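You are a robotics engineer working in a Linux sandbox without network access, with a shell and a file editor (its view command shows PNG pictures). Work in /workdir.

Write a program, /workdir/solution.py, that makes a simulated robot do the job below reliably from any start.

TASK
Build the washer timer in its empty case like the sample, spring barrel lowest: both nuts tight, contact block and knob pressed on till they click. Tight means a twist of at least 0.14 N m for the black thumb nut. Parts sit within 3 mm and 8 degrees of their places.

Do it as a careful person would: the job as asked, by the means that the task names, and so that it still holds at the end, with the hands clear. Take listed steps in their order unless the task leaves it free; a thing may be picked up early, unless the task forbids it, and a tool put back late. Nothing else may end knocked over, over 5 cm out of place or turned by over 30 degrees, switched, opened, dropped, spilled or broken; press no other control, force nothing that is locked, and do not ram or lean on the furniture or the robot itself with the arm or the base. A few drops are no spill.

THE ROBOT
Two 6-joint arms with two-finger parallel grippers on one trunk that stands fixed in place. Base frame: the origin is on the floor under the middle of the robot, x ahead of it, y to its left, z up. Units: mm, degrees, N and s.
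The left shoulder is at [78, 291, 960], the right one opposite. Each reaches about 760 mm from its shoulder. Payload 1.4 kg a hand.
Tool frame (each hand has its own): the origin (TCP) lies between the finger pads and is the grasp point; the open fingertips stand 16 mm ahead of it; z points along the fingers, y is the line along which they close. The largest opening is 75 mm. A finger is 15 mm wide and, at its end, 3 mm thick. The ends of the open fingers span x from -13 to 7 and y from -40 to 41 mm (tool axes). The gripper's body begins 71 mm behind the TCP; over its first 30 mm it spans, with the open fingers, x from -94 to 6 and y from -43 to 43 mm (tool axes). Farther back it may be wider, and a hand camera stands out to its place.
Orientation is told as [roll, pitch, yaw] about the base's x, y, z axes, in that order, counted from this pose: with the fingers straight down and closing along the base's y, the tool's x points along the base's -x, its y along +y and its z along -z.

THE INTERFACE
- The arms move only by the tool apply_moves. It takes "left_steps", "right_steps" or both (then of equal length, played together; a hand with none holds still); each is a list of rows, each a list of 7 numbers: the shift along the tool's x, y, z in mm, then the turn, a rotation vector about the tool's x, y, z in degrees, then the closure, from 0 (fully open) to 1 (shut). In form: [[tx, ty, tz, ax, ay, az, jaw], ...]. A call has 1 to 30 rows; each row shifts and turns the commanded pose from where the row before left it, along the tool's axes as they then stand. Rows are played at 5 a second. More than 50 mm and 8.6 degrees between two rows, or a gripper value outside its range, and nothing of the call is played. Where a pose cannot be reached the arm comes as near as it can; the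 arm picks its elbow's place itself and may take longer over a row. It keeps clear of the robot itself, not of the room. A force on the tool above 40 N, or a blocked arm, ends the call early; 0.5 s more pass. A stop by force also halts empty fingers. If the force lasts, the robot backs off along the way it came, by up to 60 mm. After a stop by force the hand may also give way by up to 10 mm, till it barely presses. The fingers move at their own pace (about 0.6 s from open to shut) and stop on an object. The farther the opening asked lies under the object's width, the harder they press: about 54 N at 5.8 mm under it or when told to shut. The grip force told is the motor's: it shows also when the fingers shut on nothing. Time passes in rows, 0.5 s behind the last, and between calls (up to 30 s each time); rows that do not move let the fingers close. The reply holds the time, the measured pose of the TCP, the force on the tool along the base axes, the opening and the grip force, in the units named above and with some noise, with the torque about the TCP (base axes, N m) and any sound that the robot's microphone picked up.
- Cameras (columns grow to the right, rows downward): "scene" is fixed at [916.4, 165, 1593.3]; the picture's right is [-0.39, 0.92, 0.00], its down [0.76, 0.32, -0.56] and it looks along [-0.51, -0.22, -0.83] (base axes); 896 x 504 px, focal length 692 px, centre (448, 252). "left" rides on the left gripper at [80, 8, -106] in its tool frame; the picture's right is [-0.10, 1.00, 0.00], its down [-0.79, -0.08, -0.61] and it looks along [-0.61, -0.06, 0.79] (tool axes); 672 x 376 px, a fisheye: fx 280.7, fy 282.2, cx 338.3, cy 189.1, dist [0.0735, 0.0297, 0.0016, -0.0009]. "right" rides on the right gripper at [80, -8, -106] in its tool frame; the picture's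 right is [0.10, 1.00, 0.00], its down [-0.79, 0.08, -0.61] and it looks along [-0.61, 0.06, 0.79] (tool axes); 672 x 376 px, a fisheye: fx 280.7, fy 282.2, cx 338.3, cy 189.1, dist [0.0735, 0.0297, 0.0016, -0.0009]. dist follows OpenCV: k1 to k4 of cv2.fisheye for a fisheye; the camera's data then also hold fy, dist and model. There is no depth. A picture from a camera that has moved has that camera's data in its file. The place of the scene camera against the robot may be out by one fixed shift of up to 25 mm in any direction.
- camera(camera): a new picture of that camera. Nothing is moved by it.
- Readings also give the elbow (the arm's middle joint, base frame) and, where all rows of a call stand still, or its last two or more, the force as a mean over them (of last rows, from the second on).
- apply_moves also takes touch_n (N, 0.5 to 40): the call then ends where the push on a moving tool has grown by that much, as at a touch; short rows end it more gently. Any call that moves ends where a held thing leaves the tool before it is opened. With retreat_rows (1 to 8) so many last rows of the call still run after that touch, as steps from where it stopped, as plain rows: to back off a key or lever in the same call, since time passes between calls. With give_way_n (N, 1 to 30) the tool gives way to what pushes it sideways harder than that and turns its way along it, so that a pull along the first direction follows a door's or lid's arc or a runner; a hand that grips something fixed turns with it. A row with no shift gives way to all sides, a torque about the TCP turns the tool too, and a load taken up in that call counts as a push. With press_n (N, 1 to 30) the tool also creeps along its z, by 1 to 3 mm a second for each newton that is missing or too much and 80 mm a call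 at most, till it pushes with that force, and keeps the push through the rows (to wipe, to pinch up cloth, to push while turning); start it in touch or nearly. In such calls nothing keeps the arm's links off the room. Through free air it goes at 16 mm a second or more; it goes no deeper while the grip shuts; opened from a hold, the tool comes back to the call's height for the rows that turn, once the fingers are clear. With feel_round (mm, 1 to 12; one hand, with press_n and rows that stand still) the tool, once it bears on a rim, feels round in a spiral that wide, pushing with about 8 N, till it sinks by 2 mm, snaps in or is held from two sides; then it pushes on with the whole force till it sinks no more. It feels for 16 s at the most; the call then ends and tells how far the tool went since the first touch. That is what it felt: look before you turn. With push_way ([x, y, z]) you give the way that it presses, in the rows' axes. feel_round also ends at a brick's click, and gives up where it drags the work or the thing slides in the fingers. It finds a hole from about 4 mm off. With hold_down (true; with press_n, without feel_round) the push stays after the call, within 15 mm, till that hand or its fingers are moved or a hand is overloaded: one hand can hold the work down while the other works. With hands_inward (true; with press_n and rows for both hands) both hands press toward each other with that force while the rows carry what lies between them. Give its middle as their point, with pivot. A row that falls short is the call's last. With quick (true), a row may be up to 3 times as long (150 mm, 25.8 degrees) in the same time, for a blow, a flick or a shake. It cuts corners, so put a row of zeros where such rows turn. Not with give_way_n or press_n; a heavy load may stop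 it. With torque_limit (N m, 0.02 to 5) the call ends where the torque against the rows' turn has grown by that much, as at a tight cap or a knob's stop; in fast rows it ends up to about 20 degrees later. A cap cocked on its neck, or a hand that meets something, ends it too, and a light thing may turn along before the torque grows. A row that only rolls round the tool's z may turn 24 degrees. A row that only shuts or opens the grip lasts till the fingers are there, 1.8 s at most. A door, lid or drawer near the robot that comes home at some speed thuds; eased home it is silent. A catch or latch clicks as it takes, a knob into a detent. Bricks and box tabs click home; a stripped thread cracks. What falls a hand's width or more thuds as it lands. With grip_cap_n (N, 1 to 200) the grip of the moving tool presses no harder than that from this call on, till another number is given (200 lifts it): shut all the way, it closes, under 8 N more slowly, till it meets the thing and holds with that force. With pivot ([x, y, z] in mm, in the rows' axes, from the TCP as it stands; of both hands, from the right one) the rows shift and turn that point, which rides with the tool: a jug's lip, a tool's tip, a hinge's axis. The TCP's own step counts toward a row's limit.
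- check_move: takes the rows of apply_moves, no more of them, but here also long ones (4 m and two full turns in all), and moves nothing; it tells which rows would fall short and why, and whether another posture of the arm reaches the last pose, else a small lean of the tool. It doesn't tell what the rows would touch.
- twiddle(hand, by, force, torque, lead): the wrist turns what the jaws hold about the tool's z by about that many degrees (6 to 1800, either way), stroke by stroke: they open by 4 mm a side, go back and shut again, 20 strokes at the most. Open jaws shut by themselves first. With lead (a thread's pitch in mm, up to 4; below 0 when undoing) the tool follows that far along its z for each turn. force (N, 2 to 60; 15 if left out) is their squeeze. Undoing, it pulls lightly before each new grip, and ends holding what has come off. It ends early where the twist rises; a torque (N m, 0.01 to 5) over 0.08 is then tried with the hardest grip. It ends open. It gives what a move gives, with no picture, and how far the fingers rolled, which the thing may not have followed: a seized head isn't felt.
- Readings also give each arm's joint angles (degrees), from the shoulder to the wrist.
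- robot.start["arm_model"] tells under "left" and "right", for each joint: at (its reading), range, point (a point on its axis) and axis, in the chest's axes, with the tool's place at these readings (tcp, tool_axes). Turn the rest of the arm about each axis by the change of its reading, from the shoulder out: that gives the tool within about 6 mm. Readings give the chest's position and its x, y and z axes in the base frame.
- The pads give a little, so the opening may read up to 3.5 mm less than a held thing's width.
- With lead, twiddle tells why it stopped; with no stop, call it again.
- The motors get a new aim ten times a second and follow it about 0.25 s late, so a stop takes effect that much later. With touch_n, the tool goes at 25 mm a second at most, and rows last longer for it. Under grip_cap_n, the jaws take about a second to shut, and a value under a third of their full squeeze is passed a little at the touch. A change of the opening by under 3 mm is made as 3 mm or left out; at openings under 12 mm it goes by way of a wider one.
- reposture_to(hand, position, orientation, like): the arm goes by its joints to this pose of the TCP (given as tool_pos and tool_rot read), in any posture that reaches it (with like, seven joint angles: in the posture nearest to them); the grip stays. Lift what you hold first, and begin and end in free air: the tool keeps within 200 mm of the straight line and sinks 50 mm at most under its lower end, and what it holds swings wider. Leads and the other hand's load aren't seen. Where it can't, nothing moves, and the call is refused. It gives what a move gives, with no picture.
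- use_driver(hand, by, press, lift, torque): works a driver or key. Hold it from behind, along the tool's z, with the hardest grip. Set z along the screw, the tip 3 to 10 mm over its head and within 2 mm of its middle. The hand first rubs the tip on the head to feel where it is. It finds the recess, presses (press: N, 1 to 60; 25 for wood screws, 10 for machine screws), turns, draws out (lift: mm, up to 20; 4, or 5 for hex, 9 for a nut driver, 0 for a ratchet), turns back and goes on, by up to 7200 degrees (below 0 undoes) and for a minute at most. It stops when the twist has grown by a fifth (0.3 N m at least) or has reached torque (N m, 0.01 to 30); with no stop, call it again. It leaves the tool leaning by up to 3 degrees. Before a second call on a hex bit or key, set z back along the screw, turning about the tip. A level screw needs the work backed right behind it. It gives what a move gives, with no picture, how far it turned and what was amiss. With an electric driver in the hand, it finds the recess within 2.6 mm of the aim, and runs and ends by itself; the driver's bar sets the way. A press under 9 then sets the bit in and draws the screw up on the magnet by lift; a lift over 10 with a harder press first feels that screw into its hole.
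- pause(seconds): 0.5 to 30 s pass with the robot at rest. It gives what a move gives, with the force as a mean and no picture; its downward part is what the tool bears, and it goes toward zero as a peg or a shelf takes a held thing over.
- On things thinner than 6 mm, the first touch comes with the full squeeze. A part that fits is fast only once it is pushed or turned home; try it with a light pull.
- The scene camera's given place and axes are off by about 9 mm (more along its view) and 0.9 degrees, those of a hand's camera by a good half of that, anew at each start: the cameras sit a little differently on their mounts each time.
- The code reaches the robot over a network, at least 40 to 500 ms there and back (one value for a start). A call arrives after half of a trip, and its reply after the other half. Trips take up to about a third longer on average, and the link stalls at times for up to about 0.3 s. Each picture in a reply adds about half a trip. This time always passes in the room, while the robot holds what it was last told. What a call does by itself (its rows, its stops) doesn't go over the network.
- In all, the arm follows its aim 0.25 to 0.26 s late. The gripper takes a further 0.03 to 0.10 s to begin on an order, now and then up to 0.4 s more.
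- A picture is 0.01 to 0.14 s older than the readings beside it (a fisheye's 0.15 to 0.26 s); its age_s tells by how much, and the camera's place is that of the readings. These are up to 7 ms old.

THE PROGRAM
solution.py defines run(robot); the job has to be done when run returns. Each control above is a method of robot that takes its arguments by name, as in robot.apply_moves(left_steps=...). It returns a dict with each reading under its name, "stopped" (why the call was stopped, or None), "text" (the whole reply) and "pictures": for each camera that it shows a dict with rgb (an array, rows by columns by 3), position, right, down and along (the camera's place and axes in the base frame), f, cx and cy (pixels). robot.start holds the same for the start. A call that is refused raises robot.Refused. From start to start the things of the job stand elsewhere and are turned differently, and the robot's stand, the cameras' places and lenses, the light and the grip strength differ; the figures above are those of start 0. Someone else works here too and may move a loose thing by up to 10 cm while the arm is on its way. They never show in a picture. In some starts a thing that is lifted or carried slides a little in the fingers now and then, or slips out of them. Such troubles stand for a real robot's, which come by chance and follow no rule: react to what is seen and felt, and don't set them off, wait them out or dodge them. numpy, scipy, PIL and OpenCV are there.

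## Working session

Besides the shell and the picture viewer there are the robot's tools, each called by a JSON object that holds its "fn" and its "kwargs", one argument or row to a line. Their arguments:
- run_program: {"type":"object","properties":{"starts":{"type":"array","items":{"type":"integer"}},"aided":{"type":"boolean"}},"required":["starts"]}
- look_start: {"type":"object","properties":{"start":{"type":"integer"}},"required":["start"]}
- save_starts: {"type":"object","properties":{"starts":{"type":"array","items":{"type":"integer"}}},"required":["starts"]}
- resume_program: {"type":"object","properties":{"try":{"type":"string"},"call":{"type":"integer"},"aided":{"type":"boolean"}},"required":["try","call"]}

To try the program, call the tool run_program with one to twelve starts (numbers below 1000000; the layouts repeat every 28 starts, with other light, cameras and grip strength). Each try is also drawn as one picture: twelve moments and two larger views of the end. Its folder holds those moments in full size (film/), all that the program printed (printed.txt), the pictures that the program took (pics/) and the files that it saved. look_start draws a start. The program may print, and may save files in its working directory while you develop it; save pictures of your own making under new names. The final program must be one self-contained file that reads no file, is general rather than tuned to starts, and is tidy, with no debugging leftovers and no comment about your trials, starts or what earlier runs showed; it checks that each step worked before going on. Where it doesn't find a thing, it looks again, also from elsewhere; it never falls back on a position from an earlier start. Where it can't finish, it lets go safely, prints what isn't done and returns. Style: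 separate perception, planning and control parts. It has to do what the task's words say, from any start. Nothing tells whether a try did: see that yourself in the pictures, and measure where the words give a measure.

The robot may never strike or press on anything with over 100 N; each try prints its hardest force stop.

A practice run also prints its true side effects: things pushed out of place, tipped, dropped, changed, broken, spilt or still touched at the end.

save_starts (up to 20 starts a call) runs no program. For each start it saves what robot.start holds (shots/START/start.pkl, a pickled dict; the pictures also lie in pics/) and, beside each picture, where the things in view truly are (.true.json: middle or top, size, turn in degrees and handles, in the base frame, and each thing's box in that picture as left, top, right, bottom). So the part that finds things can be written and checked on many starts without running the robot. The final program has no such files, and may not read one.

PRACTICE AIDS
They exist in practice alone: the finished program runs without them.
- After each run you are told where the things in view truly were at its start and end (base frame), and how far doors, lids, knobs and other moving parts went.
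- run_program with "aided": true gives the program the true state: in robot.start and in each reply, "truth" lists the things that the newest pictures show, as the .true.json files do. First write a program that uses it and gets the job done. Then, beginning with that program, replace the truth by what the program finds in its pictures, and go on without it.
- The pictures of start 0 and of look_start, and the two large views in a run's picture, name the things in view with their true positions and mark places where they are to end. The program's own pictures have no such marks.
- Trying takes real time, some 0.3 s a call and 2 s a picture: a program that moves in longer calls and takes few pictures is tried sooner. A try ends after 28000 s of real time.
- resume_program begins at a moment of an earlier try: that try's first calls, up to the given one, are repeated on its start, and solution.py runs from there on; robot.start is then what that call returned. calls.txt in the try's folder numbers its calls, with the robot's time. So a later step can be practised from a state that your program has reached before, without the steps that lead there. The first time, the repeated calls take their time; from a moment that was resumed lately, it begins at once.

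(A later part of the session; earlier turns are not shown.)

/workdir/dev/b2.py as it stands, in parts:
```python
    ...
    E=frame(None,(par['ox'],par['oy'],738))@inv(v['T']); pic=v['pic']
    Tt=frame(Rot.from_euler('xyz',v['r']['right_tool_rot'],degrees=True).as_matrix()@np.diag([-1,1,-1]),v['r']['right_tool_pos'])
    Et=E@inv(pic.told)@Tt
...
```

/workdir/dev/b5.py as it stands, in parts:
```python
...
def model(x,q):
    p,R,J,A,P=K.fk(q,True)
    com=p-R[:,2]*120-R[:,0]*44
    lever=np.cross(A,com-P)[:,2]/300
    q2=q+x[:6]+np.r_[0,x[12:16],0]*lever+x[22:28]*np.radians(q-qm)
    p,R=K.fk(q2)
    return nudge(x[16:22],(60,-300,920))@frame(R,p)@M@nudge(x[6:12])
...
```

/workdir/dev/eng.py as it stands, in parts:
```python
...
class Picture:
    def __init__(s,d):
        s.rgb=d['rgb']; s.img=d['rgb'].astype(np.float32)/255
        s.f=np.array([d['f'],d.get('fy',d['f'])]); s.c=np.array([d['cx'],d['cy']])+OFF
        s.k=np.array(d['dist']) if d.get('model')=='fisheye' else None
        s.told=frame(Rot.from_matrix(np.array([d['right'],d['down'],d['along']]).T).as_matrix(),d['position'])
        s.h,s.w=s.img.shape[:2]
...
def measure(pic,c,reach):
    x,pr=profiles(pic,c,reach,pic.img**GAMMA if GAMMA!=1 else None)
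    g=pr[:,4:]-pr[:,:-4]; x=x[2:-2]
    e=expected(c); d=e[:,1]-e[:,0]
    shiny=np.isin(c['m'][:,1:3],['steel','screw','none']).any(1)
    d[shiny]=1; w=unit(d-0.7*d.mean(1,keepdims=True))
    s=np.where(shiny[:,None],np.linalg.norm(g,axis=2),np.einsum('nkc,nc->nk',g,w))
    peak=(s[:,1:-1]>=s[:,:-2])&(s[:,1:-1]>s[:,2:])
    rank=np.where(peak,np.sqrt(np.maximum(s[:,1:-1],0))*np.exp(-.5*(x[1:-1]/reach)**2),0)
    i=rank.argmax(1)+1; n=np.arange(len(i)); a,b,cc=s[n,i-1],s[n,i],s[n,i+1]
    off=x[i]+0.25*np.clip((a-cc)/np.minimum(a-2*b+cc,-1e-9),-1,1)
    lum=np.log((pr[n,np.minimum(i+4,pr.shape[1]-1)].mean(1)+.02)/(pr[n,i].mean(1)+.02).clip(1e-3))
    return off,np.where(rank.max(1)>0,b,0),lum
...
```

View /workdir/v/a.png

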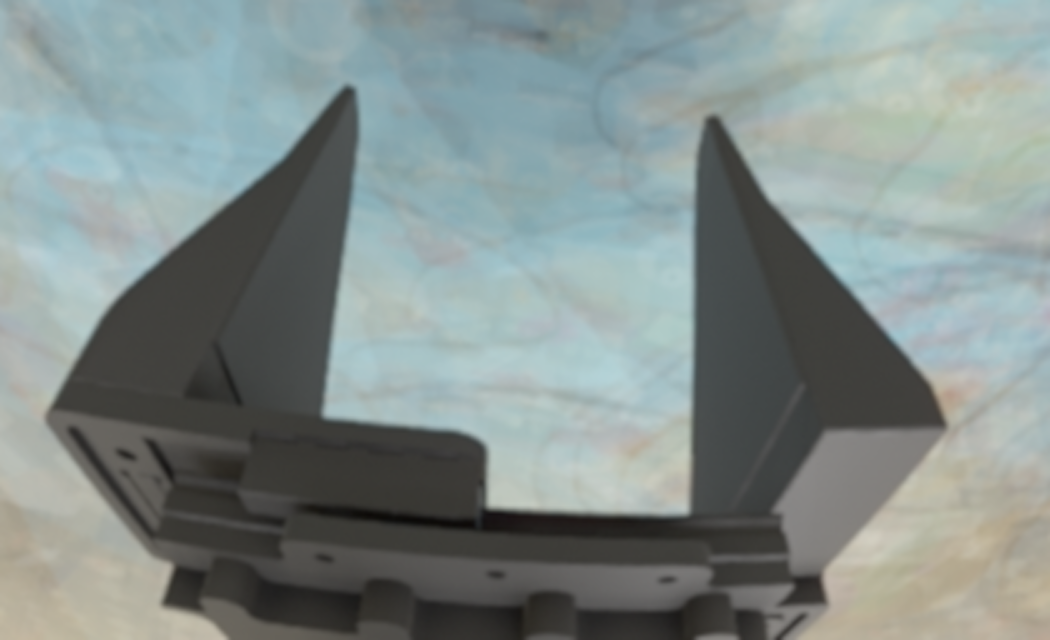

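```bash
mkdir -p /workdir/src; cd /workdir/src
cat > 10_geometry.py <<'EOF'
"""Builds the washer timer in its empty case.

Lengths are in mm, angles in degrees. Poses are 4x4 matrices in the case frame: its origin lies on
the mat under the middle of the empty case, x points away from the contact block's side, y from the
sample to the empty case, z up.
"""
from dataclasses import dataclass, field

import cv2
import numpy as np
from scipy.spatial.transform import Rotation


# ======================================================================================
# Geometry
# ======================================================================================

UP = np.array([0.0, 0.0, 1.0])


def turn(vector):
    """Rotation matrices of rotation vectors."""
    vector = np.asarray(vector, float)
    flat = Rotation.from_rotvec(np.radians(vector.reshape(-1, 3))).as_matrix()
    return flat.reshape(vector.shape[:-1] + (3, 3))


def rotvec(axes):
    """Rotation vectors of rotation matrices."""
    flat = Rotation.from_matrix(axes.reshape(-1, 3, 3)).as_rotvec(degrees=True)
    return flat.reshape(axes.shape[:-1])


def frame(axes=np.eye(3), origin=(0, 0, 0)):
    origin = np.asarray(origin, float)
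    pose = np.zeros(np.broadcast_shapes(axes.shape[:-2], origin.shape[:-1]) + (4, 4))
    pose[..., :3, :3] = axes
    pose[..., :3, 3] = origin
    pose[..., 3, 3] = 1
    return pose


def inverse(pose):
    back = np.swapaxes(pose[..., :3, :3], -1, -2)
    return frame(back, -(back @ pose[..., :3, 3:])[..., 0])


def moved(pose, points):
    points = np.asarray(points, float)
    if pose.ndim == 2:
        return points @ pose[:3, :3].T + pose[:3, 3]
    return points @ np.swapaxes(pose[..., :3, :3], -1, -2) + pose[..., None, :3, 3]


def nudge(step):
    """The pose of a shift and a rotation vector."""
    step = np.asarray(step, float)
    return frame(turn(step[..., 3:]), step[..., :3])


def step_of(pose):
    """The shift and the rotation vector of a pose."""
    return np.concatenate([pose[..., :3, 3], rotvec(pose[..., :3, :3])], -1)


def shifted(pose, shift):
    return frame(pose[..., :3, :3], pose[..., :3, 3] + shift)


def raised(pose, height):
    return shifted(pose, UP * height)


def about_z(angle):
    return turn(np.asarray(angle, float)[..., None] * UP)


def upright(origin, yaw=0.0):
    return frame(about_z(yaw), origin)


def yaw_of(pose):
    return np.degrees(np.arctan2(pose[..., 1, 0], pose[..., 0, 0]))


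def lean_of(pose):
    return np.degrees(np.arccos(np.clip(pose[..., 2, 2], -1, 1)))


def wrapped(angle):
    return (angle + 180) % 360 - 180


def length(vectors):
    return np.linalg.norm(vectors, axis=-1)


def unit(vectors):
    return vectors / np.maximum(length(vectors), 1e-9)[..., None]


def between(start, end, share):
    """Poses on the straight way from start to end."""
    share = np.asarray(share, float)[..., None]
    axes = turn(share * rotvec(end[:3, :3] @ start[:3, :3].T)) @ start[:3, :3]
    return frame(axes, start[:3, 3] + share * (end[:3, 3] - start[:3, 3]))


FINGERS_DOWN = np.diag([-1.0, 1.0, -1.0])


def tool_axes(tilt, heading):
    """Fingers that close level and lean by tilt towards the heading; the camera is behind them."""
    return about_z(heading) @ turn(np.asarray(tilt, float)[..., None] * (0, -1, 0)) @ FINGERS_DOWN


class Solid:
    """A rigid thing made of boxes (x0, x1, y0, y1, z0, z1, stuff) and of cylinders along z
    (x, y, radius, z0, z1, stuff)."""

    def __init__(self, boxes=(), cylinders=(), spacing=3.0):
        self.boxes = np.array([b[:6] for b in boxes], float).reshape(-1, 3, 2)
        self.cylinders = np.array([c[:5] for c in cylinders], float).reshape(-1, 5)
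        self.stuff = np.array([STUFFS.index(p[-1]) for p in (*boxes, *cylinders)])
        self._lay_edges(spacing)
        self.middle = (self.points.min(0) + self.points.max(0)) / 2
        self.radius = length(self.points - self.middle).max() + 1

    def _lay_edges(self, spacing):
        def spread(count):
            count = max(2, int(count))
            return (np.arange(count) + 0.5) / count

        points, tangents, flanks = [], [], []
        for box in self.boxes:
            for axis in range(3):
                span = box[axis, 1] - box[axis, 0]
                along = box[axis, 0] + span * spread(span / spacing / (1 if span < 200 else 3))
                first, second = (a for a in range(3) if a != axis)
                for a in box[first]:
                    for b in box[second]:
                        edge = np.zeros((len(along), 3))
                        edge[:, axis], edge[:, first], edge[:, second] = along, a, b
                        points.append(edge)
                        tangents.append(np.tile(np.eye(3)[axis], (len(along), 1)))
        for x, y, radius, low, high in self.cylinders:
            angle = 2 * np.pi * spread(max(12, 2 * np.pi * radius / spacing))
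            cos, sin = np.cos(angle), np.sin(angle)
            for z in (low, high):
                points.append(np.c_[x + radius * cos, y + radius * sin, z + 0 * cos])
                tangents.append(np.c_[-sin, cos, 0 * cos])
            for share in spread(1.5 * (high - low) / spacing):
                flanks += [(x, y, radius, low + share * (high - low), side) for side in (-1, 1)]
        self.points, self.tangents = np.vstack(points), np.vstack(tangents)
        self.flanks = np.array(flanks).reshape(-1, 5)

    def edges(self, eye):
        """Points and tangents of all edges, with the cylinders' outlines as seen from the eye."""
        x, y, radius, z, side = self.flanks.T
        away = np.hypot(eye[0] - x, eye[1] - y)
        angle = np.arctan2(eye[1] - y, eye[0] - x) + side * np.arccos(np.minimum(radius / away, 1))
        outline = np.c_[x + radius * np.cos(angle), y + radius * np.sin(angle), z]
        return np.vstack([self.points, outline]), np.vstack([self.tangents, np.tile(UP, (len(x), 1))])

    def cast(self, eye, rays):
        """For each ray: the range of its first hit, the stuff there and the axis of the face."""
        reach = np.full(len(rays), np.inf)
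        stuff = np.zeros(len(rays), int)
        face = np.full(len(rays), 2)
        slope = 1 / np.where(np.abs(rays) < 1e-9, 1e-9, rays)
        for box, kind in zip(self.boxes, self.stuff):
            a, b = (box[:, 0] - eye) * slope, (box[:, 1] - eye) * slope
            enter = np.minimum(a, b)
            near = enter.max(1)
            hit = (near < np.maximum(a, b).min(1)) & (near > 0) & (near < reach)
            reach[hit], stuff[hit], face[hit] = near[hit], kind, enter[hit].argmax(1)
        flat = np.maximum(rays[:, 0] ** 2 + rays[:, 1] ** 2, 1e-12)
        for (x, y, radius, low, high), kind in zip(self.cylinders, self.stuff[len(self.boxes):]):
            off = eye[:2] - (x, y)
            mid = -(rays[:, :2] @ off) / flat
            square = mid * mid - (off @ off - radius * radius) / flat
            k = np.flatnonzero(square > 0)
            half = np.sqrt(square[k])
            a, b = (low - eye[2]) * slope[k, 2], (high - eye[2]) * slope[k, 2]
            cap = np.minimum(a, b)
            near = np.maximum(mid[k] - half, cap)
            hit = (near < np.minimum(mid[k] + half, np.maximum(a, b))) & (near > 0) & (near < reach[k])
            k = k[hit]
            reach[k], stuff[k], face[k] = near[hit], kind, np.where(near[hit] == cap[hit], 2, 0)
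        return reach, stuff, face

    def distance(self, points):
        """Signed distance of points from the surface."""
        least = np.full(points.shape[:-1], np.inf)
        for box in self.boxes:
            out = np.maximum(box[:, 0] - points, points - box[:, 1])
            least = np.minimum(least, length(np.maximum(out, 0)) + np.minimum(out.max(-1), 0))
        for x, y, radius, low, high in self.cylinders:
            side = np.hypot(points[..., 0] - x, points[..., 1] - y) - radius
            cap = np.maximum(low - points[..., 2], points[..., 2] - high)
            outside = np.hypot(np.maximum(side, 0), np.maximum(cap, 0))
            least = np.minimum(least, outside + np.minimum(np.maximum(side, cap), 0))
        return least


def cast(bodies, eye, rays):
    """Solid.cast over several (solid, pose) pairs."""
    reach = np.full(len(rays), np.inf)
    stuff = np.zeros(len(rays), int)
    face = np.full(len(rays), 2)
    for solid, pose in bodies:
        to_middle = moved(pose, solid.middle) - eye
        k = np.flatnonzero(to_middle @ to_middle - (rays @ to_middle) ** 2 < solid.radius ** 2)
        if len(k):
            found = solid.cast(moved(inverse(pose), eye), rays[k] @ pose[:3, :3])
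            nearer = found[0] < reach[k]
            k = k[nearer]
            reach[k], stuff[k], face[k] = (column[nearer] for column in found)
    return reach, stuff, face


EOF
cat > 15_things.py <<'EOF'
# ======================================================================================
# What the things and the hand look like
# ======================================================================================

COLOURS = {
    "unknown": (np.nan,) * 3, "steel": (np.nan,) * 3, "wood": (.68, .52, .35), "tray": (.30, .30, .31),
    "mat": (.40, .50, .40), "white": (.85, .85, .83), "yellow": (.80, .62, .12), "blue": (.20, .32, .62),
    "brass": (.85, .62, .18), "red": (.70, .22, .20), "black": (.17, .17, .17), "cream": (.80, .78, .68),
    "brown": (.35, .17, .12), "copper": (.80, .50, .25),
}
STUFFS = list(COLOURS)
PALETTE = np.array(list(COLOURS.values()))

FLOOR = 15.0
POST_TOP = 52.7
STUD_TOP = 66.0
SHAFT_TOP = 67.7
POSTS = ((0.0, -60.0), (0.0, 60.0))
SHAFT = (0.0, 22.0)
POCKET = (-35.0, 22.0)
PINS = {"white": (8.07, -36.5, 16.5), "yellow": (-5.47, -17.5, 21.5), "blue": (15.3, -3.0, 26.5)}
PIN_LENGTH = 16.0


def walls(x, y, half_x, half_y, thick, low, high):
    return [(x - half_x, x - half_x + thick, y - half_y, y + half_y, low, high, "tray"),
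            (x + half_x - thick, x + half_x, y - half_y, y + half_y, low, high, "tray"),
            (x - half_x, x + half_x, y - half_y, y - half_y + thick, low, high, "tray"),
            (x - half_x, x + half_x, y + half_y - thick, y + half_y, low, high, "tray")]


def housing(x, y):
    boxes = [(x - 55.5, x + 55.5, y - 79.1, y + 79.1, 0, 12, "wood"),
             (x - 47.85, x + 47.85, y - 68.9, y + 68.9, 12, FLOOR, "tray")]
    return boxes + walls(x, y, 47.85, 68.9, 2.6, 12, 19.6)


def case_solid():
    cylinders = [(*SHAFT, 3, FLOOR, SHAFT_TOP, "steel")]
    cylinders += [(x, y, 3.1, 12, 12.8, "steel") for x in (-50, 50) for y in (-74, 74)]
    for x, y in POSTS:
        cylinders += [(x, y, 5, FLOOR, POST_TOP, "tray"), (x, y, 2, POST_TOP, STUD_TOP, "steel")]
    for x, y, seat in PINS.values():
        cylinders += [(x, y, 3.9, FLOOR, seat, "tray"), (x, y, 1.2, seat, seat + PIN_LENGTH, "steel")]
    return Solid(housing(0, 0) + walls(*POCKET, 9, 17, 2.7, FLOOR, 20.8), cylinders)


CASE = case_solid()
SAMPLE_AT = (8.0, -198.0)
SAMPLE = Solid(housing(*SAMPLE_AT))
MAT = Solid([(-166.7, 75.5, -295.2, 289.7, -3, 0, "mat")])
BENCH = Solid([(-166.7, 75.5, -295.2, 289.7, -3, 0, "mat")] + housing(*SAMPLE_AT))


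def stack(*discs):
    """A round part from (radius, top, stuff) of its discs, the lowest first."""
    lows = [0] + [top for _, top, _ in discs]
    return Solid(cylinders=[(0, 0, r, low, top, stuff) for (r, top, stuff), low in zip(discs, lows)],
                 spacing=1.5)


# The rim of a finger's pad (x, z), from its tip backwards, and the finger's thickness along z.
PAD_RIM = np.array([(4.2, 15.6), (3.1, 15.2), (-0.1, 15), (-2.9, 14.4), (-7, 11), (-9.25, 9.5), (-12.3, 5.3),
                    (-16.1, 1.1), (-19.45, -2.9), (-22.8, -7), (-26.6, -10.6), (-30.5, -14.2)])
FINGER_BACK = 6.5
FINGER_THICKNESS = np.array([(13.6, 3.2), (9.8, 3.84), (5.3, 4.6), (0.6, 5.3), (-3, 6.1), (-6.8, 6.8),
                             (-10.8, 7.4), (-17.8, 9.9), (-24, 12.6), (-30.4, 14.9), (-35.2, 17.5),
                             (-53, 24.6)])
FULL_OPENING = 75.0


def finger_lines(opening, side):
    """The far rim of a finger's pad and the near outer edge of the finger, in the tool frame."""
    rim = np.c_[PAD_RIM[:, 0], np.full(len(PAD_RIM), side * opening / 2), PAD_RIM[:, 1]]
    z, thickness = FINGER_THICKNESS.T
    return rim, np.c_[np.full(len(z), FINGER_BACK), side * (opening / 2 + thickness), z]


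EOF
cat > 20_tracking.py <<'EOF'
# ======================================================================================
# Perception: pictures and the fitting of models to their edges
# ======================================================================================

class Picture:
    """A camera picture with its lens."""

    def __init__(self, data):
        self.image = data["rgb"].astype(np.float32) / 255
        self.linear = self.image ** 2.2
        self.focal = np.array([data["f"], data.get("fy", data["f"])])
        self.centre = np.array([data["cx"], data["cy"]]) - 0.5
        self.fisheye = data["dist"] if data.get("model") == "fisheye" else None
        axes = Rotation.from_matrix(np.array([data["right"], data["down"], data["along"]]).T)
        self.told = frame(axes.as_matrix(), data["position"])
        self.hidden = np.zeros(self.image.shape[:2], np.uint8)
        self.pose = None

    def _bend(self, angle):
        return angle * np.polyval([*self.fisheye[::-1], 1], angle * angle)

    def project(self, points):
        """Pixels of points in the camera's frame."""
        if self.fisheye is None:
            return points[..., :2] / np.maximum(points[..., 2:], 1e-3) * self.focal + self.centre
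        off_axis = np.maximum(length(points[..., :2]), 1e-9)
        bent = self._bend(np.minimum(np.arctan2(off_axis, points[..., 2]), 1.5))
        return points[..., :2] * (bent / off_axis)[..., None] * self.focal + self.centre

    def pixels(self, points):
        """Pixels of points in the case frame."""
        return self.project(moved(inverse(self.pose), points))

    def rays(self, pixels):
        flat = (pixels - self.centre) / self.focal
        if self.fisheye is None:
            return unit(np.concatenate([flat, np.ones_like(flat[..., :1])], -1))
        angles = np.linspace(0, 1.5, 1501)
        angle = np.interp(length(flat), self._bend(angles), angles)[..., None]
        return np.concatenate([unit(flat) * np.sin(angle), np.cos(angle)], -1)

    def shows(self, pixels, border=4):
        """Which pixels lie in the picture and are not hidden by the hand."""
        rows, columns = self.hidden.shape
        u, v = np.round(pixels[..., 0]).astype(int), np.round(pixels[..., 1]).astype(int)
        inside = (u >= border) & (u < columns - border) & (v >= border) & (v < rows - border)
        return inside & (self.hidden[np.where(inside, v, 0), np.where(inside, u, 0)] == 0)

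    def hide(self, points, margin=3):
        """Marks the outline of points in the camera's frame as hidden."""
        hull = cv2.convexHull(np.round(self.project(points)).astype(np.int32))
        cv2.fillConvexPoly(self.hidden, hull, 1)
        cv2.polylines(self.hidden, [hull], True, 1, 2 * margin)

    def hide_hand(self, mount, opening):
        """Marks the fingers and the gripper's body as hidden; mount is the camera in the tool frame."""
        to_camera = inverse(mount)
        for side in (-1, 1):
            rim, edge = finger_lines(opening, side)
            root = [(-75, side * opening / 2, -62), (FINGER_BACK, side * (opening / 2 + 25), -58)]
            self.hide(moved(to_camera, np.vstack([rim, edge[:7]])))
            self.hide(moved(to_camera, np.vstack([rim[5:], edge[6:], root])))
        wide = max(50, opening / 2 + 26)
        body = [(x, y, z) for x in (-94, 9) for y in np.linspace(-wide, wide, 7) for z in (-53, -110)]
        self.hide(moved(to_camera, body))


def sample(image, pixels):
    pixels = pixels.astype(np.float32)
    return cv2.remap(image, pixels[..., 0], pixels[..., 1], cv2.INTER_CUBIC, borderMode=cv2.BORDER_REPLICATE)


@dataclass
class Outline:
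    """Edge points that a picture should show."""
    points: np.ndarray      # in the frame of the tracked thing
    normals: np.ndarray     # in the picture
    contrast: np.ndarray    # change of colour along the normal; NaN where it is not known
    stuff: np.ndarray       # behind and ahead of the edge


def outline_of(picture, solids, pose, others=(), width=2.0):
    """The visible, clean edges of solids that stand at pose among the other bodies."""
    to_camera = inverse(picture.pose) @ pose
    eye = picture.pose[:3, 3]
    bodies = [(solid, pose) for solid in solids] + list(others)
    edges = [solid.edges(inverse(to_camera)[:3, 3]) for solid in solids]
    points, tangents = (np.vstack(column) for column in zip(*edges))
    seen = moved(to_camera, points)
    pixels = picture.project(seen)
    along = (picture.project(seen + 0.1 * tangents @ to_camera[:3, :3].T) - pixels) * 10
    k = np.flatnonzero(picture.shows(pixels) & (seen[:, 2] > 10) & (length(along) > 0.25))
    sight = moved(pose, points[k]) - eye
    k = k[cast(bodies, eye, unit(sight))[0] > length(sight) - 0.3]
    normals = unit(along[k])[:, ::-1] * (-1, 1)
    probes = pixels[k, None] + np.array([-width, -0.25, 0.25, width])[:, None] * normals[:, None]
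    _, stuff, face = cast(bodies, eye, picture.rays(probes).reshape(-1, 3) @ picture.pose[:3, :3].T)
    stuff, top = stuff.reshape(-1, 4), face.reshape(-1, 4) == 2
    look = 2 * stuff + top
    clean = (look[:, 1] != look[:, 2]) & (look[:, 0] == look[:, 1]) & (look[:, 2] == look[:, 3])
    colour = PALETTE[stuff[:, 1:3]] * np.where(top[:, 1:3], 1, 0.5)[..., None]
    return Outline(points[k][clean], normals[clean], (colour[:, 1] - colour[:, 0])[clean], stuff[clean, 1:3])


def find_edges(image, pixels, normals, contrast, reach):
    """Offset along the normal and strength of the likeliest edge near each pixel of a linear image."""
    offsets = np.arange(-reach - 2, reach + 2.01, 0.5)
    line = pixels[:, None] + offsets[:, None] * normals[:, None]
    across = (normals[:, ::-1] * (-1, 1))[:, None]
    profile = sum(sample(image, line + side * across) for side in (-1, 0, 1)) / 3
    slope = (profile[:, 4:] - profile[:, :-4]) * 0.45 / (np.abs(profile).mean((1, 2), keepdims=True) + 0.01) ** 0.55
    offsets = offsets[2:-2]
    known = np.isfinite(contrast[:, 0])
    expected = np.where(known[:, None], contrast, 1)
    expected = unit(expected - 0.7 * expected.mean(1, keepdims=True))
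    strength = np.where(known[:, None], np.einsum("nkc,nc->nk", slope, expected), length(slope))
    inner = strength[:, 1:-1]
    peak = (inner >= strength[:, :-2]) & (inner > strength[:, 2:]) & (inner > 0)
    rank = np.where(peak, np.sqrt(np.abs(inner)) * np.exp(-0.5 * (offsets[1:-1] / reach) ** 2), 0)
    best, each = rank.argmax(1) + 1, np.arange(len(rank))
    before, at, after = (strength[each, best + k] for k in (-1, 0, 1))
    fine = 0.25 * np.clip((before - after) / np.minimum(before - 2 * at + after, -1e-9), -1, 1)
    return offsets[best] + fine, np.where(rank.max(1) > 0, at, 0)


@dataclass
class Fit:
    """The result of fitting a model to a picture."""
    pose: np.ndarray
    information: np.ndarray = field(default_factory=lambda: np.zeros((6, 6)))
    support: float = 0.0    # share of the expected edge points that were found
    count: int = 0          # number of the expected edge points


EDGE_NOISE = 0.8    # px; neighbouring edge points share their errors


def fit_edges(image, lens, start, doubt, outline_at, reaches):
    """Moves a pose (thing to camera) until its outline lies on the image's edges.

    doubt is the covariance of the start as a step in the thing's own frame; outline_at gives the
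    Outline for a pose; reaches are the search widths in pixels, round by round.
    """
    prior = np.linalg.inv(doubt)
    total, fit = np.zeros(6), Fit(start)
    for reach in reaches:
        pose = start @ nudge(total)
        outline = outline_at(pose)
        if len(outline.points) < 8:
            return Fit(start)
        pixels = lens.project(moved(pose, outline.points))
        offset, strength = find_edges(image, pixels, outline.normals, outline.contrast, reach)
        probes = pose @ nudge(np.eye(6) * 1e-3)
        slopes = np.einsum("kni,ni->nk", lens.project(moved(probes, outline.points)) - pixels, outline.normals) * 1e3
        trust = np.clip(strength / 0.08, 0, 1) ** 2
        step = np.zeros(6)
        for scale in np.geomspace(reach, max(0.4, reach / 5), 8):
            weight = trust / (1 + ((offset - slopes @ step) / scale) ** 2) ** 2 / max(EDGE_NOISE, scale / 2) ** 2
            information = slopes.T @ (slopes * weight[:, None])
            step = np.linalg.solve(information + prior, slopes.T @ (weight * offset) - prior @ total)
        total = step_of(nudge(total) @ nudge(step))
        support = np.mean(trust * (np.abs(offset - slopes @ step) < 0.7))
        fit = Fit(start @ nudge(total), information, support, len(offset))
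    return fit


def fit_thing(picture, solids, pose, doubt, others=(), reaches=(6, 3, 2, 1.5)):
    """Fits the pose of a thing to a picture whose own pose is known."""
    def outline_at(to_camera):
        return outline_of(picture, solids, picture.pose @ to_camera, others)

    fit = fit_edges(picture.linear, picture, inverse(picture.pose) @ pose, doubt, outline_at, reaches)
    fit.pose = picture.pose @ fit.pose
    return fit


def adjoint(pose):
    """Turns a small step in the frame at pose into the same motion in the outer frame."""
    axes, (x, y, z) = pose[:3, :3], pose[:3, 3]
    lever = np.radians(np.array([[0, -z, y], [z, 0, -x], [-y, x, 0]]))
    return np.block([[axes, lever @ axes], [np.zeros((3, 3)), axes]])


def spread(shift, angle):
    """The covariance of a step from its standard deviations."""
    return np.diag(np.r_[np.broadcast_to(shift, 3), np.broadcast_to(angle, 3)].astype(float) ** 2)


def fit_camera(picture, doubt, others=(), reaches=(6, 3, 2, 1.5)):
    """Fits the pose of a picture to the case, the sample and the mat."""
    guess = picture.pose
    to_case = adjoint(guess)

    def outline_at(to_camera):
        picture.pose = inverse(to_camera)
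        return outline_of(picture, (CASE, BENCH), np.eye(4), others)

    fit = fit_edges(picture.linear, picture, inverse(guess), to_case @ doubt @ to_case.T, outline_at, reaches)
    picture.pose = guess
    pose = inverse(fit.pose)
    to_case = adjoint(pose)
    return Fit(pose, to_case.T @ fit.information @ to_case, fit.support, fit.count)


def fit_mount(pictures, told_mount):
    """Where a hand's camera truly sits in the tool frame, from pictures with the fingers open."""
    lens, image = pictures[0], np.mean([p.linear for p in pictures], 0)
    points, tangents, outward = [], [], []
    for side in (-1, 1):
        for line, out in zip(finger_lines(FULL_OPENING, side), (-side, side)):
            for share in (0.17, 0.5, 0.83):
                points.append(line[:-1] + share * np.diff(line, axis=0))
                tangents.append(unit(np.diff(line, axis=0)))
                outward.append(np.tile((0, out, 0), (len(line) - 1, 1)))
    points, tangents, outward = np.vstack(points), np.vstack(tangents), np.vstack(outward)

    def outline_at(pose):
        pixels = lens.project(moved(pose, points))
        normals = unit(lens.project(moved(pose, points + 0.1 * tangents)) - pixels)[:, ::-1] * (-1, 1)
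        normals *= np.sign(np.sum(normals * (lens.project(moved(pose, points + outward)) - pixels), 1))[:, None]
        return Outline(points, normals, np.ones((len(points), 3)), None)

    start = inverse(told_mount)
    normals = outline_at(start).normals
    bright = cv2.GaussianBlur(np.log(image.max(2) + 0.02), (0, 0), 1.5)
    grid = np.arange(-15, 15.1, 1.5)
    starts = start @ frame(origin=np.stack(np.meshgrid(grid, grid, grid), -1).reshape(-1, 3))
    pixels = lens.project(moved(starts, points))
    rise = sample(bright, pixels + 2 * normals) - sample(bright, pixels - 2 * normals)
    start = starts[np.minimum(rise, 1).sum(1).argmax()]
    fit = fit_edges(image, lens, start, spread(5, 0.4), outline_at, (4, 3, 2, 1.5))
    fit.pose = inverse(fit.pose)
    return fit


EOF
cat > ../dev/lib.py <<'EOF'
"""dev: load the source parts as one namespace"""
import glob,sys,pickle,json,os,time
_src=''.join(open(f).read() for f in sorted(glob.glob('/workdir/src/[0-9]*.py')))
open('/tmp/_all.py','w').write(_src)
exec(compile(_src,'/tmp/_all.py','exec'))
np.set_printoptions(suppress=True,precision=2,linewidth=200)
def start_of(s): return pickle.load(open(f'/workdir/shots/{s}/start.pkl','rb'))
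def rpy2R(r): return Rotation.from_euler('xyz',r,degrees=True).as_matrix()@FINGERS_DOWN
def read_pose(r,h): return frame(rpy2R(r[h+'_tool_rot']),r[h+'_tool_pos'])
def draw(pic,pts=(),scale=2,box=None,im=None,col=(255,0,0),g=0.8,r=14):
    H,W=pic.image.shape[:2]; box=np.array(box if box is not None else (0,0,W,H)).astype(int)
    if im is None:
        M=np.array([[scale,0,(0.5-box[0])*scale-.5],[0,scale,(0.5-box[1])*scale-.5]],float)
        im=cv2.warpAffine((255*pic.image**g).astype(np.uint8),M,(int((box[2]-box[0])*scale),int((box[3]-box[1])*scale)),flags=cv2.INTER_CUBIC)
    for u in pts:
        q=(u-box[:2]+.5)*scale-.5
        if np.abs(q).max()<5000: cv2.circle(im,(int(round(q[0]*16)),int(round(q[1]*16))),r,col,-1,cv2.LINE_AA,4)
    return im
def sheet(ims,cols,path='/workdir/v/a.png'):
    h=max(i.shape[0] for i in ims); w=max(i.shape[1] for i in ims); n=-(-len(ims)//cols)
    out=np.zeros((n*h,cols*w,3),np.uint8)
    for k,i in enumerate(ims): out[k//cols*h:k//cols*h+i.shape[0],k%cols*w:k%cols*w+i.shape[1]]=i
    cv2.imwrite(path,out[...,::-1])
def label(im,t): cv2.putText(im,str(t),(3,13),cv2.FONT_HERSHEY_SIMPLEX,.45,(255,0,255),1,cv2.LINE_AA); return im
EOF
cd ..; cat > /tmp/t.py <<'EOF'
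import sys; sys.path.insert(0,'/workdir/dev')
from lib import *
for r,h in (('005_start8','right'),('004_start8','right'),('004_start8','left'),('005_start24','right'),('005_start17','right')):
    L=pickle.load(open(f'runs/{r}/log.pkl','rb'))
    P=[Picture(e['p']) for e in L['log'] if e['kind']=='pic' and e['c']==h]
    M=inverse(read_pose(L['start'],h))@Picture(L['start']['pictures'][h]).told
    for sel in (P,P[:3],P[3:6]):
        if sel:
            t=time.time();f=fit_mount(sel,M); print(r,h,len(sel),step_of(inverse(M)@f.pose),'tip',moved(inverse(M)@f.pose@inverse(f.pose)@M@inverse(f.pose),[0,0,0])*0+moved(M@inverse(f.pose),[3,0,13])-[3,0,13],round(f.support,2),round(time.time()-t,2))
o=[]
for s in range(28):
    S=start_of(s)
    for h in ('left','right'):
        p=Picture(S['pictures'][h]); M=inverse(read_pose(S,h))@p.told
        f=fit_mount([p],M); o.append([*(moved(M@inverse(f.pose),[3,0,13])-[3,0,13]),*rotvec((M@inverse(f.pose))[:3,:3]),f.support])
o=np.array(o); g=o[:,6]>.6; print(o[:,6],g.sum(),o[g].mean(0),o[g].std(0),np.abs(o[g]).max(0))
EOF
python3 /tmp/t.py
```

```text
005_start8 right 16 [ 8.88 -0.61 -6.98  0.16  0.03  0.02] tip [-5.96 -8.42  4.9 ] 0.94 0.19
005_start8 right 3 [ 8.81 -0.56 -7.09  0.16  0.05 -0.  ] tip [-5.99 -8.41  5.02] 0.86 0.12
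005_start8 right 3 [ 8.89 -0.61 -6.95  0.17  0.02 -0.  ] tip [-5.96 -8.41  4.86] 0.92 0.12
004_start8 right 17 [ 8.92 -0.58 -7.05  0.15  0.02  0.02] tip [-5.96 -8.43  4.99] 0.93 0.14
004_start8 right 3 [ 8.96 -0.64 -7.    0.14  0.    0.02] tip [-5.95 -8.43  4.94] 0.92 0.12
004_start8 right 3 [ 8.95 -0.63 -7.08  0.13  0.    0.  ] tip [-5.97 -8.41  5.02] 0.88 0.11
004_start8 left 3 [-0.66  2.58 -1.17  0.3  -0.17 -0.46] tip [0.57 1.25 2.11] 0.68 0.11
004_start8 left 3 [-0.66  2.58 -1.17  0.3  -0.17 -0.46] tip [0.57 1.25 2.11] 0.68 0.11
005_start24 right 13 [ 0.74  0.35 -2.41 -0.23  0.07 -0.05] tip [-0.79 -0.82  2.43] 0.93 0.12
005_start24 right 3 [ 0.77  0.39 -2.48 -0.22  0.06 -0.05] tip [-0.82 -0.83  2.5 ] 0.91 0.11
005_start24 right 3 [ 0.74  0.3  -2.37 -0.24  0.06 -0.04] tip [-0.79 -0.81  2.37] 0.92 0.11
005_start17 right 24 [-5.24  1.03  1.09 -0.04  0.1   0.34] tip [ 2.05  4.74 -0.15] 0.9 0.16
005_start17 right 3 [-5.22  0.93  1.33 -0.03  0.08  0.29] tip [ 2.1   4.77 -0.42] 0.85 0.11
005_start17 right 3 [-5.27  0.95  1.22 -0.05  0.1   0.31] tip [ 2.09  4.76 -0.29] 0.89 0.11
[0.84 0.62 0.91 0.5  0.87 0.37 0.87 0.39 0.89 0.32 0.86 0.27 0.84 0.57 0.84 0.59 0.86 0.83 0.86 0.58 0.78 0.69 0.84 0.89 0.83 0.65 0.85 0.43 0.85 0.7  0.78 0.84 0.84 0.64 0.72 0.86 0.88 0.44 0.87
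 0.89 0.84 0.4  0.69 0.86 0.85 0.45 0.87 0.86 0.82 0.85 0.9  0.42 0.85 0.89 0.85 0.44] 42 [ 0.53  0.22  0.13 -0.   -0.04  0.    0.82] [4.6  3.16 5.04 0.28 0.18 0.17 0.07] [16.29  8.46 14.8   0.68  0.49  0.43  0.91]
```

```bash
cd /workdir/src; df -h /workdir | tail -1; head -12 ../runs/006_start8/calls.txt | cut -c1-200; ls ../runs/006_start8/pics | head -8
cat > 30_kinematics.py <<'EOF'
# ======================================================================================
# Planning: the arms' kinematics
# ======================================================================================

REAL_JOINTS = [0, 1, 3, 4, 5, 6]    # of the seven that the readings list
ELBOW = 2


class Chain:
    """An arm as its readings describe it, in the robot's base frame."""

    def __init__(self, model, chest):
        self.at = np.array(model["at"])[REAL_JOINTS]
        self.limits = np.array(model["range"])[REAL_JOINTS]
        self.points = np.array(model["point"])[REAL_JOINTS] + chest
        self.axes = unit(np.array(model["axis"])[REAL_JOINTS])
        tool = Rotation.from_matrix(np.array(model["tool_axes"]).T).as_matrix()
        self.tool = frame(tool, np.array(model["tcp"]) + chest)

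    def walk(self, joints):
        """The tool's pose, and the axis and a point of each joint."""
        turns = turn((joints - self.at)[..., None] * self.axes)
        links = frame(turns, self.points - (turns @ self.points[..., None])[..., 0])
        pose, axes, points = np.broadcast_to(np.eye(4), joints.shape[:-1] + (4, 4)), [], []
        for k in range(6):
            axes.append(pose[..., :3, :3] @ self.axes[k])
            points.append(pose[..., :3, :3] @ self.points[k] + pose[..., :3, 3])
            pose = pose @ links[..., k, :, :]
        return pose @ self.tool, np.stack(axes, -2), np.stack(points, -2)

    def pose(self, joints):
        return self.walk(joints)[0]

    def usual_joints(self, poses):
        """An elbow-up posture that faces each pose."""
        away = poses[..., :2, 3] - self.points[0, :2]
        joints = np.tile([0.0, 40, 90, 30, 90, 0], poses.shape[:-2] + (1,))
        joints[..., 0] = np.degrees(np.arctan2(away[..., 1], away[..., 0])) * np.sign(self.axes[0, 2])
        guess, axes, _ = self.walk(joints)
        roll = rotvec(poses[..., :3, :3] @ np.swapaxes(guess[..., :3, :3], -1, -2))
        joints[..., 5] = np.sum(roll * axes[..., 5, :], -1)
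        return joints

    def solve(self, poses, joints, rounds=15):
        """The joints for the poses, from a guess, and how far they miss."""
        joints = np.array(np.broadcast_to(joints, poses.shape[:-2] + (6,)), float)
        for _ in range(rounds):
            now, axes, points = self.walk(joints)
            miss = np.concatenate([poses[..., :3, 3] - now[..., :3, 3],
                                   3 * rotvec(poses[..., :3, :3] @ np.swapaxes(now[..., :3, :3], -1, -2))], -1)
            if np.abs(miss).max() < 1e-3:
                break
            rates = np.concatenate([np.radians(np.cross(axes, now[..., None, :3, 3] - points)), 3 * axes], -1)
            normal = rates @ np.swapaxes(rates, -1, -2) + 1e-4 * np.eye(6)
            step = np.linalg.solve(normal, rates @ miss[..., None])[..., 0]
            joints += step / np.maximum(1, np.abs(step).max(-1, keepdims=True) / 20)
        return joints, length(miss)


class ArmModel:
    """Where the fingers truly are for given joint readings; learnt from the hand's pictures.

    The state holds a step of the arm's stand, an offset for each joint, the sag of four joints under
    the hand's weight, a step of the tool, and a last step that is forgotten as the arm moves on.
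    """
    STAND, OFFSET, SAG, TOOL, LOCAL = slice(0, 6), slice(6, 12), slice(12, 16), slice(16, 22), slice(22, 28)
    LOCAL_DOUBT = spread(0.9, 0.25)

    def __init__(self, chain, stand):
        self.chain = chain
        self.shoulder = frame(origin=chain.points[1])
        self.stand = stand
        self.state = np.zeros(28)
        self.doubt = np.diag(np.r_[[20] * 3, [1.5] * 3, 1, 1, 1.5, 3, 3, 3, [1.5] * 4, [1.5] * 3, [0.6] * 3,
                                   np.zeros(6)] ** 2)
        self.doubt[self.LOCAL, self.LOCAL] = self.LOCAL_DOUBT
        self.seen_at = None

    def _memory(self, joints):
        if self.seen_at is None:
            return np.zeros(joints.shape[:-1])
        return np.exp(-0.5 * (length(joints - self.seen_at) / 25) ** 2 - 0.01)

    def tool(self, joints, state=None):
        """The tool's pose in the case frame."""
        if state is None:
            state = np.tile(self.state, joints.shape[:-1] + (1,))
            state[..., self.LOCAL] *= self._memory(joints)[..., None]
        read, axes, points = self.chain.walk(joints)
        weight_at = moved(read, [(-44, 0, -120)])
        lever = np.cross(axes, weight_at - points)[..., 1:5, 2] / 300
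        true = joints + state[..., self.OFFSET]
        true[..., 1:5] += state[..., self.SAG] * lever
        stand = self.stand @ self.shoulder @ nudge(state[..., self.STAND]) @ inverse(self.shoulder)
        return stand @ self.chain.pose(true) @ nudge(state[..., self.TOOL] + state[..., self.LOCAL])

    def joints_for(self, poses, guess=None, rounds=3):
        """The joint readings at which the tool is at the poses, and how far they miss."""
        aims = inverse(self.stand) @ poses
        joints = self.chain.usual_joints(aims) if guess is None else guess
        joints = np.broadcast_to(joints, poses.shape[:-2] + (6,))
        for _ in range(rounds):
            aims = self.chain.pose(joints) @ inverse(self.tool(joints)) @ poses
            joints, miss = self.chain.solve(aims, joints, rounds=6)
        return joints, miss

    def _slopes(self, joints, state):
        poses = self.tool(joints, state + np.vstack([np.zeros(28), 1e-3 * np.eye(28)]))
        return poses[0], step_of(inverse(poses[0]) @ poses[1:]).T * 1e3

    def _carried_to(self, joints):
        keep = np.ones(28)
        keep[self.LOCAL] = memory = self._memory(joints)
        doubt = self.doubt * np.outer(keep, keep)
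        doubt[self.LOCAL, self.LOCAL] += (1 - memory ** 2) * self.LOCAL_DOUBT
        return self.state * keep, doubt

    def doubt_at(self, joints):
        """The covariance of the tool's pose as a step in its own frame."""
        state, doubt = self._carried_to(joints)
        slopes = self._slopes(joints, state)[1]
        return slopes @ doubt @ slopes.T

    def learn(self, joints, tool, information):
        """Takes in a measured tool pose."""
        noise = np.linalg.inv(information + 1e-6 * np.eye(6)) + spread(0.1, 0.04)
        before, doubt = self._carried_to(joints)
        state = before
        for _ in range(4):
            pose, slopes = self._slopes(joints, state)
            gain = doubt @ slopes.T @ np.linalg.inv(slopes @ doubt @ slopes.T + noise)
            state = before + gain @ (step_of(inverse(pose) @ tool) + slopes @ (state - before))
        doubt = doubt - gain @ slopes @ doubt
        self.state, self.doubt, self.seen_at = state, (doubt + doubt.T) / 2, joints.copy()


EOF
cat > 50_arm.py <<'EOF'
# ======================================================================================
# Control: one arm with its gripper and camera
# ======================================================================================

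class Trouble(Exception):
    """A step did not go as planned."""


def read_pose(reply, side):
    axes = Rotation.from_euler("xyz", reply[f"{side}_tool_rot"], degrees=True).as_matrix()
    return frame(axes @ FINGERS_DOWN, reply[f"{side}_tool_pos"])


class Arm:
    """Moves an arm through the friction of its joints.

    A joint trails its command by a lag that depends on the way it runs. The commands are sent that
    much ahead, and the lags are learnt from where the joints come to rest.
    """
    LAG = np.array([0.45, 1.5, 1.0, 0.85, 0.7, 0.8])

    def __init__(self, robot, side):
        start = robot.start
        self.robot, self.side = robot, side
        self.chain = Chain(start["arm_model"][side], np.round(start["chest position"], -1))
        self.model = None
        self.told_mount = inverse(read_pose(start, side)) @ Picture(start["pictures"][side]).told
        self.mount = self.told_mount
        self.lag = np.array([-self.LAG, self.LAG])
        self.closure = 0.0
        self._read(start)
        self.aim = self.joints.copy()
        self.aim_known = False

    def _read(self, reply):
        self.reply = reply
        listed = np.array(reply[f"{self.side}_joint angles"])[REAL_JOINTS]
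        self.joints = self.chain.solve(read_pose(reply, self.side), listed)[0]
        self.opening = reply[f"{self.side}_width"]

    @property
    def tool(self):
        return self.model.tool(self.joints)

    def _rows(self, aims):
        poses = self.chain.pose(np.vstack([self.aim, aims]))
        return step_of(inverse(poses[:-1]) @ poses[1:])

    def send(self, steps, **options):
        """Plays steps of the commanded pose in its own axes."""
        rows = [[*map(float, step), float(self.closure)] for step in steps]
        self._read(self.robot.apply_moves(**{f"{self.side}_steps": rows}, **options))
        return self.reply

    def _play(self, aims, **options):
        """Commands a list of joint aims; tells whether all were played."""
        rows = self._rows(aims)
        cuts = np.ceil(np.maximum(length(rows[:, :3]) / 45, length(rows[:, 3:]) / 8) + 1e-9).astype(int)
        aims = np.vstack([np.linspace(a, b, n + 1)[1:] for a, b, n in zip([self.aim, *aims], aims, cuts)])
        for first in range(0, len(aims), 30):
            batch = aims[first:first + 30]
            reply = self.send(self._rows(batch), **options)
            self.aim = batch[-1]
            if reply["stopped"] or "short" in reply["text"]:
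                self.aim_known = False
                return False
        return True

    def relax(self):
        """Sets the command to where the arm stands, so that it presses on nothing."""
        aim = self.joints + self.lag.mean(0)
        pose = self.chain.pose(aim)
        angles = Rotation.from_matrix(pose[:3, :3] @ FINGERS_DOWN).as_euler("xyz", degrees=True)
        self._read(self.robot.reposture_to(hand=self.side, position=pose[:3, 3].tolist(),
                                           orientation=angles.tolist(), like=np.insert(aim, 2, 0).tolist()))
        self.aim, self.aim_known = aim, True

    def follow(self, path, free=True, rest=1, **options):
        """Runs the joints along a path of readings; free says that nothing should be in the way."""
        if not self.aim_known:
            self.relax()
        aims, before = [], self.joints
        lag, way = self.aim - self.joints, np.zeros(6)
        for joints in path:
            step = joints - before
            running = np.abs(step) > 0.01
            way = np.where(running, np.sign(step), way)
            new_lag = np.where(running, np.where(step > 0, self.lag[1], self.lag[0]), lag)
            if not aims and np.abs(new_lag - lag).max() > 0.3:
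                aims.append(before + new_lag)
            aims.append(joints + new_lag)
            before, lag = np.where(running, joints, before), new_lag
        done = self._play(np.array(aims + aims[-1:] * rest), **options)
        if done and free:
            short = np.clip(path[-1] - self.joints, -0.6, 0.6) * (way != 0)
            self.lag += short * np.where([way < 0, way > 0], 0.8, 0.4)
        return done

    def line(self, goal, pace):
        """Joint readings along the straight way to a tool pose, slowing down towards its end."""
        step = step_of(inverse(self.tool) @ goal)
        count = int(np.ceil(max(length(step[:3]), 4 * length(step[3:])) / pace)) + 1
        share = 1 - np.linspace(1, 0, count + 1)[1:] ** 1.6
        return self.model.joints_for(between(self.tool, goal, share), self.joints)[0]

    def glide(self, goal, pace=12.0, **options):
        return self.follow(self.line(goal, pace), **options)

    def miss(self, goal, point=(3, 0, 13)):
        """From a point of the tool to where it would be at the goal."""
        return moved(goal, point) - moved(self.tool, point)

    def settle(self, goal, tolerance=0.5, tries=4):
        for _ in range(tries):
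            if length(self.miss(goal)) < tolerance:
                break
            self.glide(goal)

    def swing(self, joints, pace=5.0):
        """Goes to a posture through free air."""
        count = int(np.ceil(np.abs(joints - self.joints).max() / pace)) + 2
        share = (1 - np.cos(np.linspace(0, np.pi, count + 1)[1:, None])) / 2
        return self.follow(self.joints + share * (joints - self.joints))

    def set_opening(self, opening, **options):
        self.closure = float(np.clip(1 - opening / FULL_OPENING, 0, 1))
        return self.send(np.zeros((1, 6)), **options)

    def snap(self):
        """A picture of the hand's camera, posed by the arm's model."""
        picture = Picture(self.robot.camera(camera=self.side)["pictures"][self.side])
        self.joints = self.chain.solve(picture.told @ inverse(self.told_mount), self.joints)[0]
        picture.joints, picture.opening = self.joints, self.opening
        return picture

    def pose_picture(self, picture):
        picture.pose = self.model.tool(picture.joints) @ self.mount
        picture.hidden[:] = 0
        picture.hide_hand(self.mount, picture.opening)

    def camera_doubt(self, joints):
        to_camera = adjoint(inverse(self.mount))
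        return to_camera @ self.model.doubt_at(joints) @ to_camera.T

    def learn(self, picture, fit):
        to_camera = adjoint(inverse(self.mount))
        self.model.learn(picture.joints, fit.pose @ inverse(self.mount), to_camera.T @ fit.information @ to_camera)
        picture.pose = self.model.tool(picture.joints) @ self.mount


EOF
grep -h -i "short" ../runs/00*/calls.txt ../runs/00*/printed.txt | head -5 | cut -c1-400
python3 - <<'EOF'
import pickle
L=pickle.load(open('/workdir/runs/004_start8/log.pkl','rb'))
seen=set()
for e in L['log']:
    if e['kind']=='move':
        t=[l for l in e['r']['text'].split('\n') if not l.split(':')[0].startswith(('left','right','time','chest'))]
        k=str(t)[:60]
        if k not in seen: seen.add(k); print(str(t)[:500],e['r']['stopped'])
print(L['log'][0]['r']['text'][:1200])
EOF
```

```text
/dev/vda        252G  2.0G   80G   3% /
1 2.9 s apply_moves
2 6.2 s apply_moves
3 7.6 s apply_moves
4 7.9 s camera
5 9.6 s apply_moves
6 9.8 s camera
7 11.5 s apply_moves
8 11.7 s camera
9 13.4 s apply_moves
10 13.6 s camera
11 15.1 s apply_moves
12 15.4 s camera
000_left.json
000_left.png
000_right.json
000_right.png
000_scene.json
000_scene.png
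005_right.json
005_right.png
0.3678910732269287 ['stopped', 'text', 'right hand would fall short', 'truth', 'pictures'] right hand would fall short: row 1 (row 1: joint 4 at its end (1 is at the shoulder); short by 467.0 mm and 0.0 degrees; no clear posture reaches the last pose from here)
[] None
time_s: 2.5
left_tool_pos: [267.3, -38.5, 983.2]
left_tool_rot: [-0.9, 0.2, -1.3]
left_force: [0.0, -0.5, -0.6]
left_mean force: [0.0, 0.04, 0.07]
left_wrist_torque: [0.02, 0.0, 0.0]
left_width: 75.0
left_grasp_force: 0.0
left_joint angles: [53.2, 35.3, 0.0, 57.6, 86.6, 89.3, 51.9]
left_elbow: [163.1, 162.2, 1175.9]
right_tool_pos: [379.9, -299.1, 899.6]
right_tool_rot: [0.7, 1.0, 0.4]
right_force: [-2.6, -0.5, -0.2]
right_mean force: [-2.67, -0.26, -0.72]
right_wrist_torque: [0.03, 0.03, 0.03]
right_width: 75.0
right_grasp_force: 0.1
right_joint angles: [-0.1, 23.2, 0.0, 95.1, 62.7, 89.3, -0.5]
right_elbow: [184.1, -300.0, 1203.2]
right joints allow a turn about the tool's z of: [120.0, -120.0]
chest position: [-0.0, -0.1, 960.0]
chest axes: [[1.0, 0.0, 0.0], [0.0, 1.0, 0.0], [0.0, 0.0, 1.0]]
```

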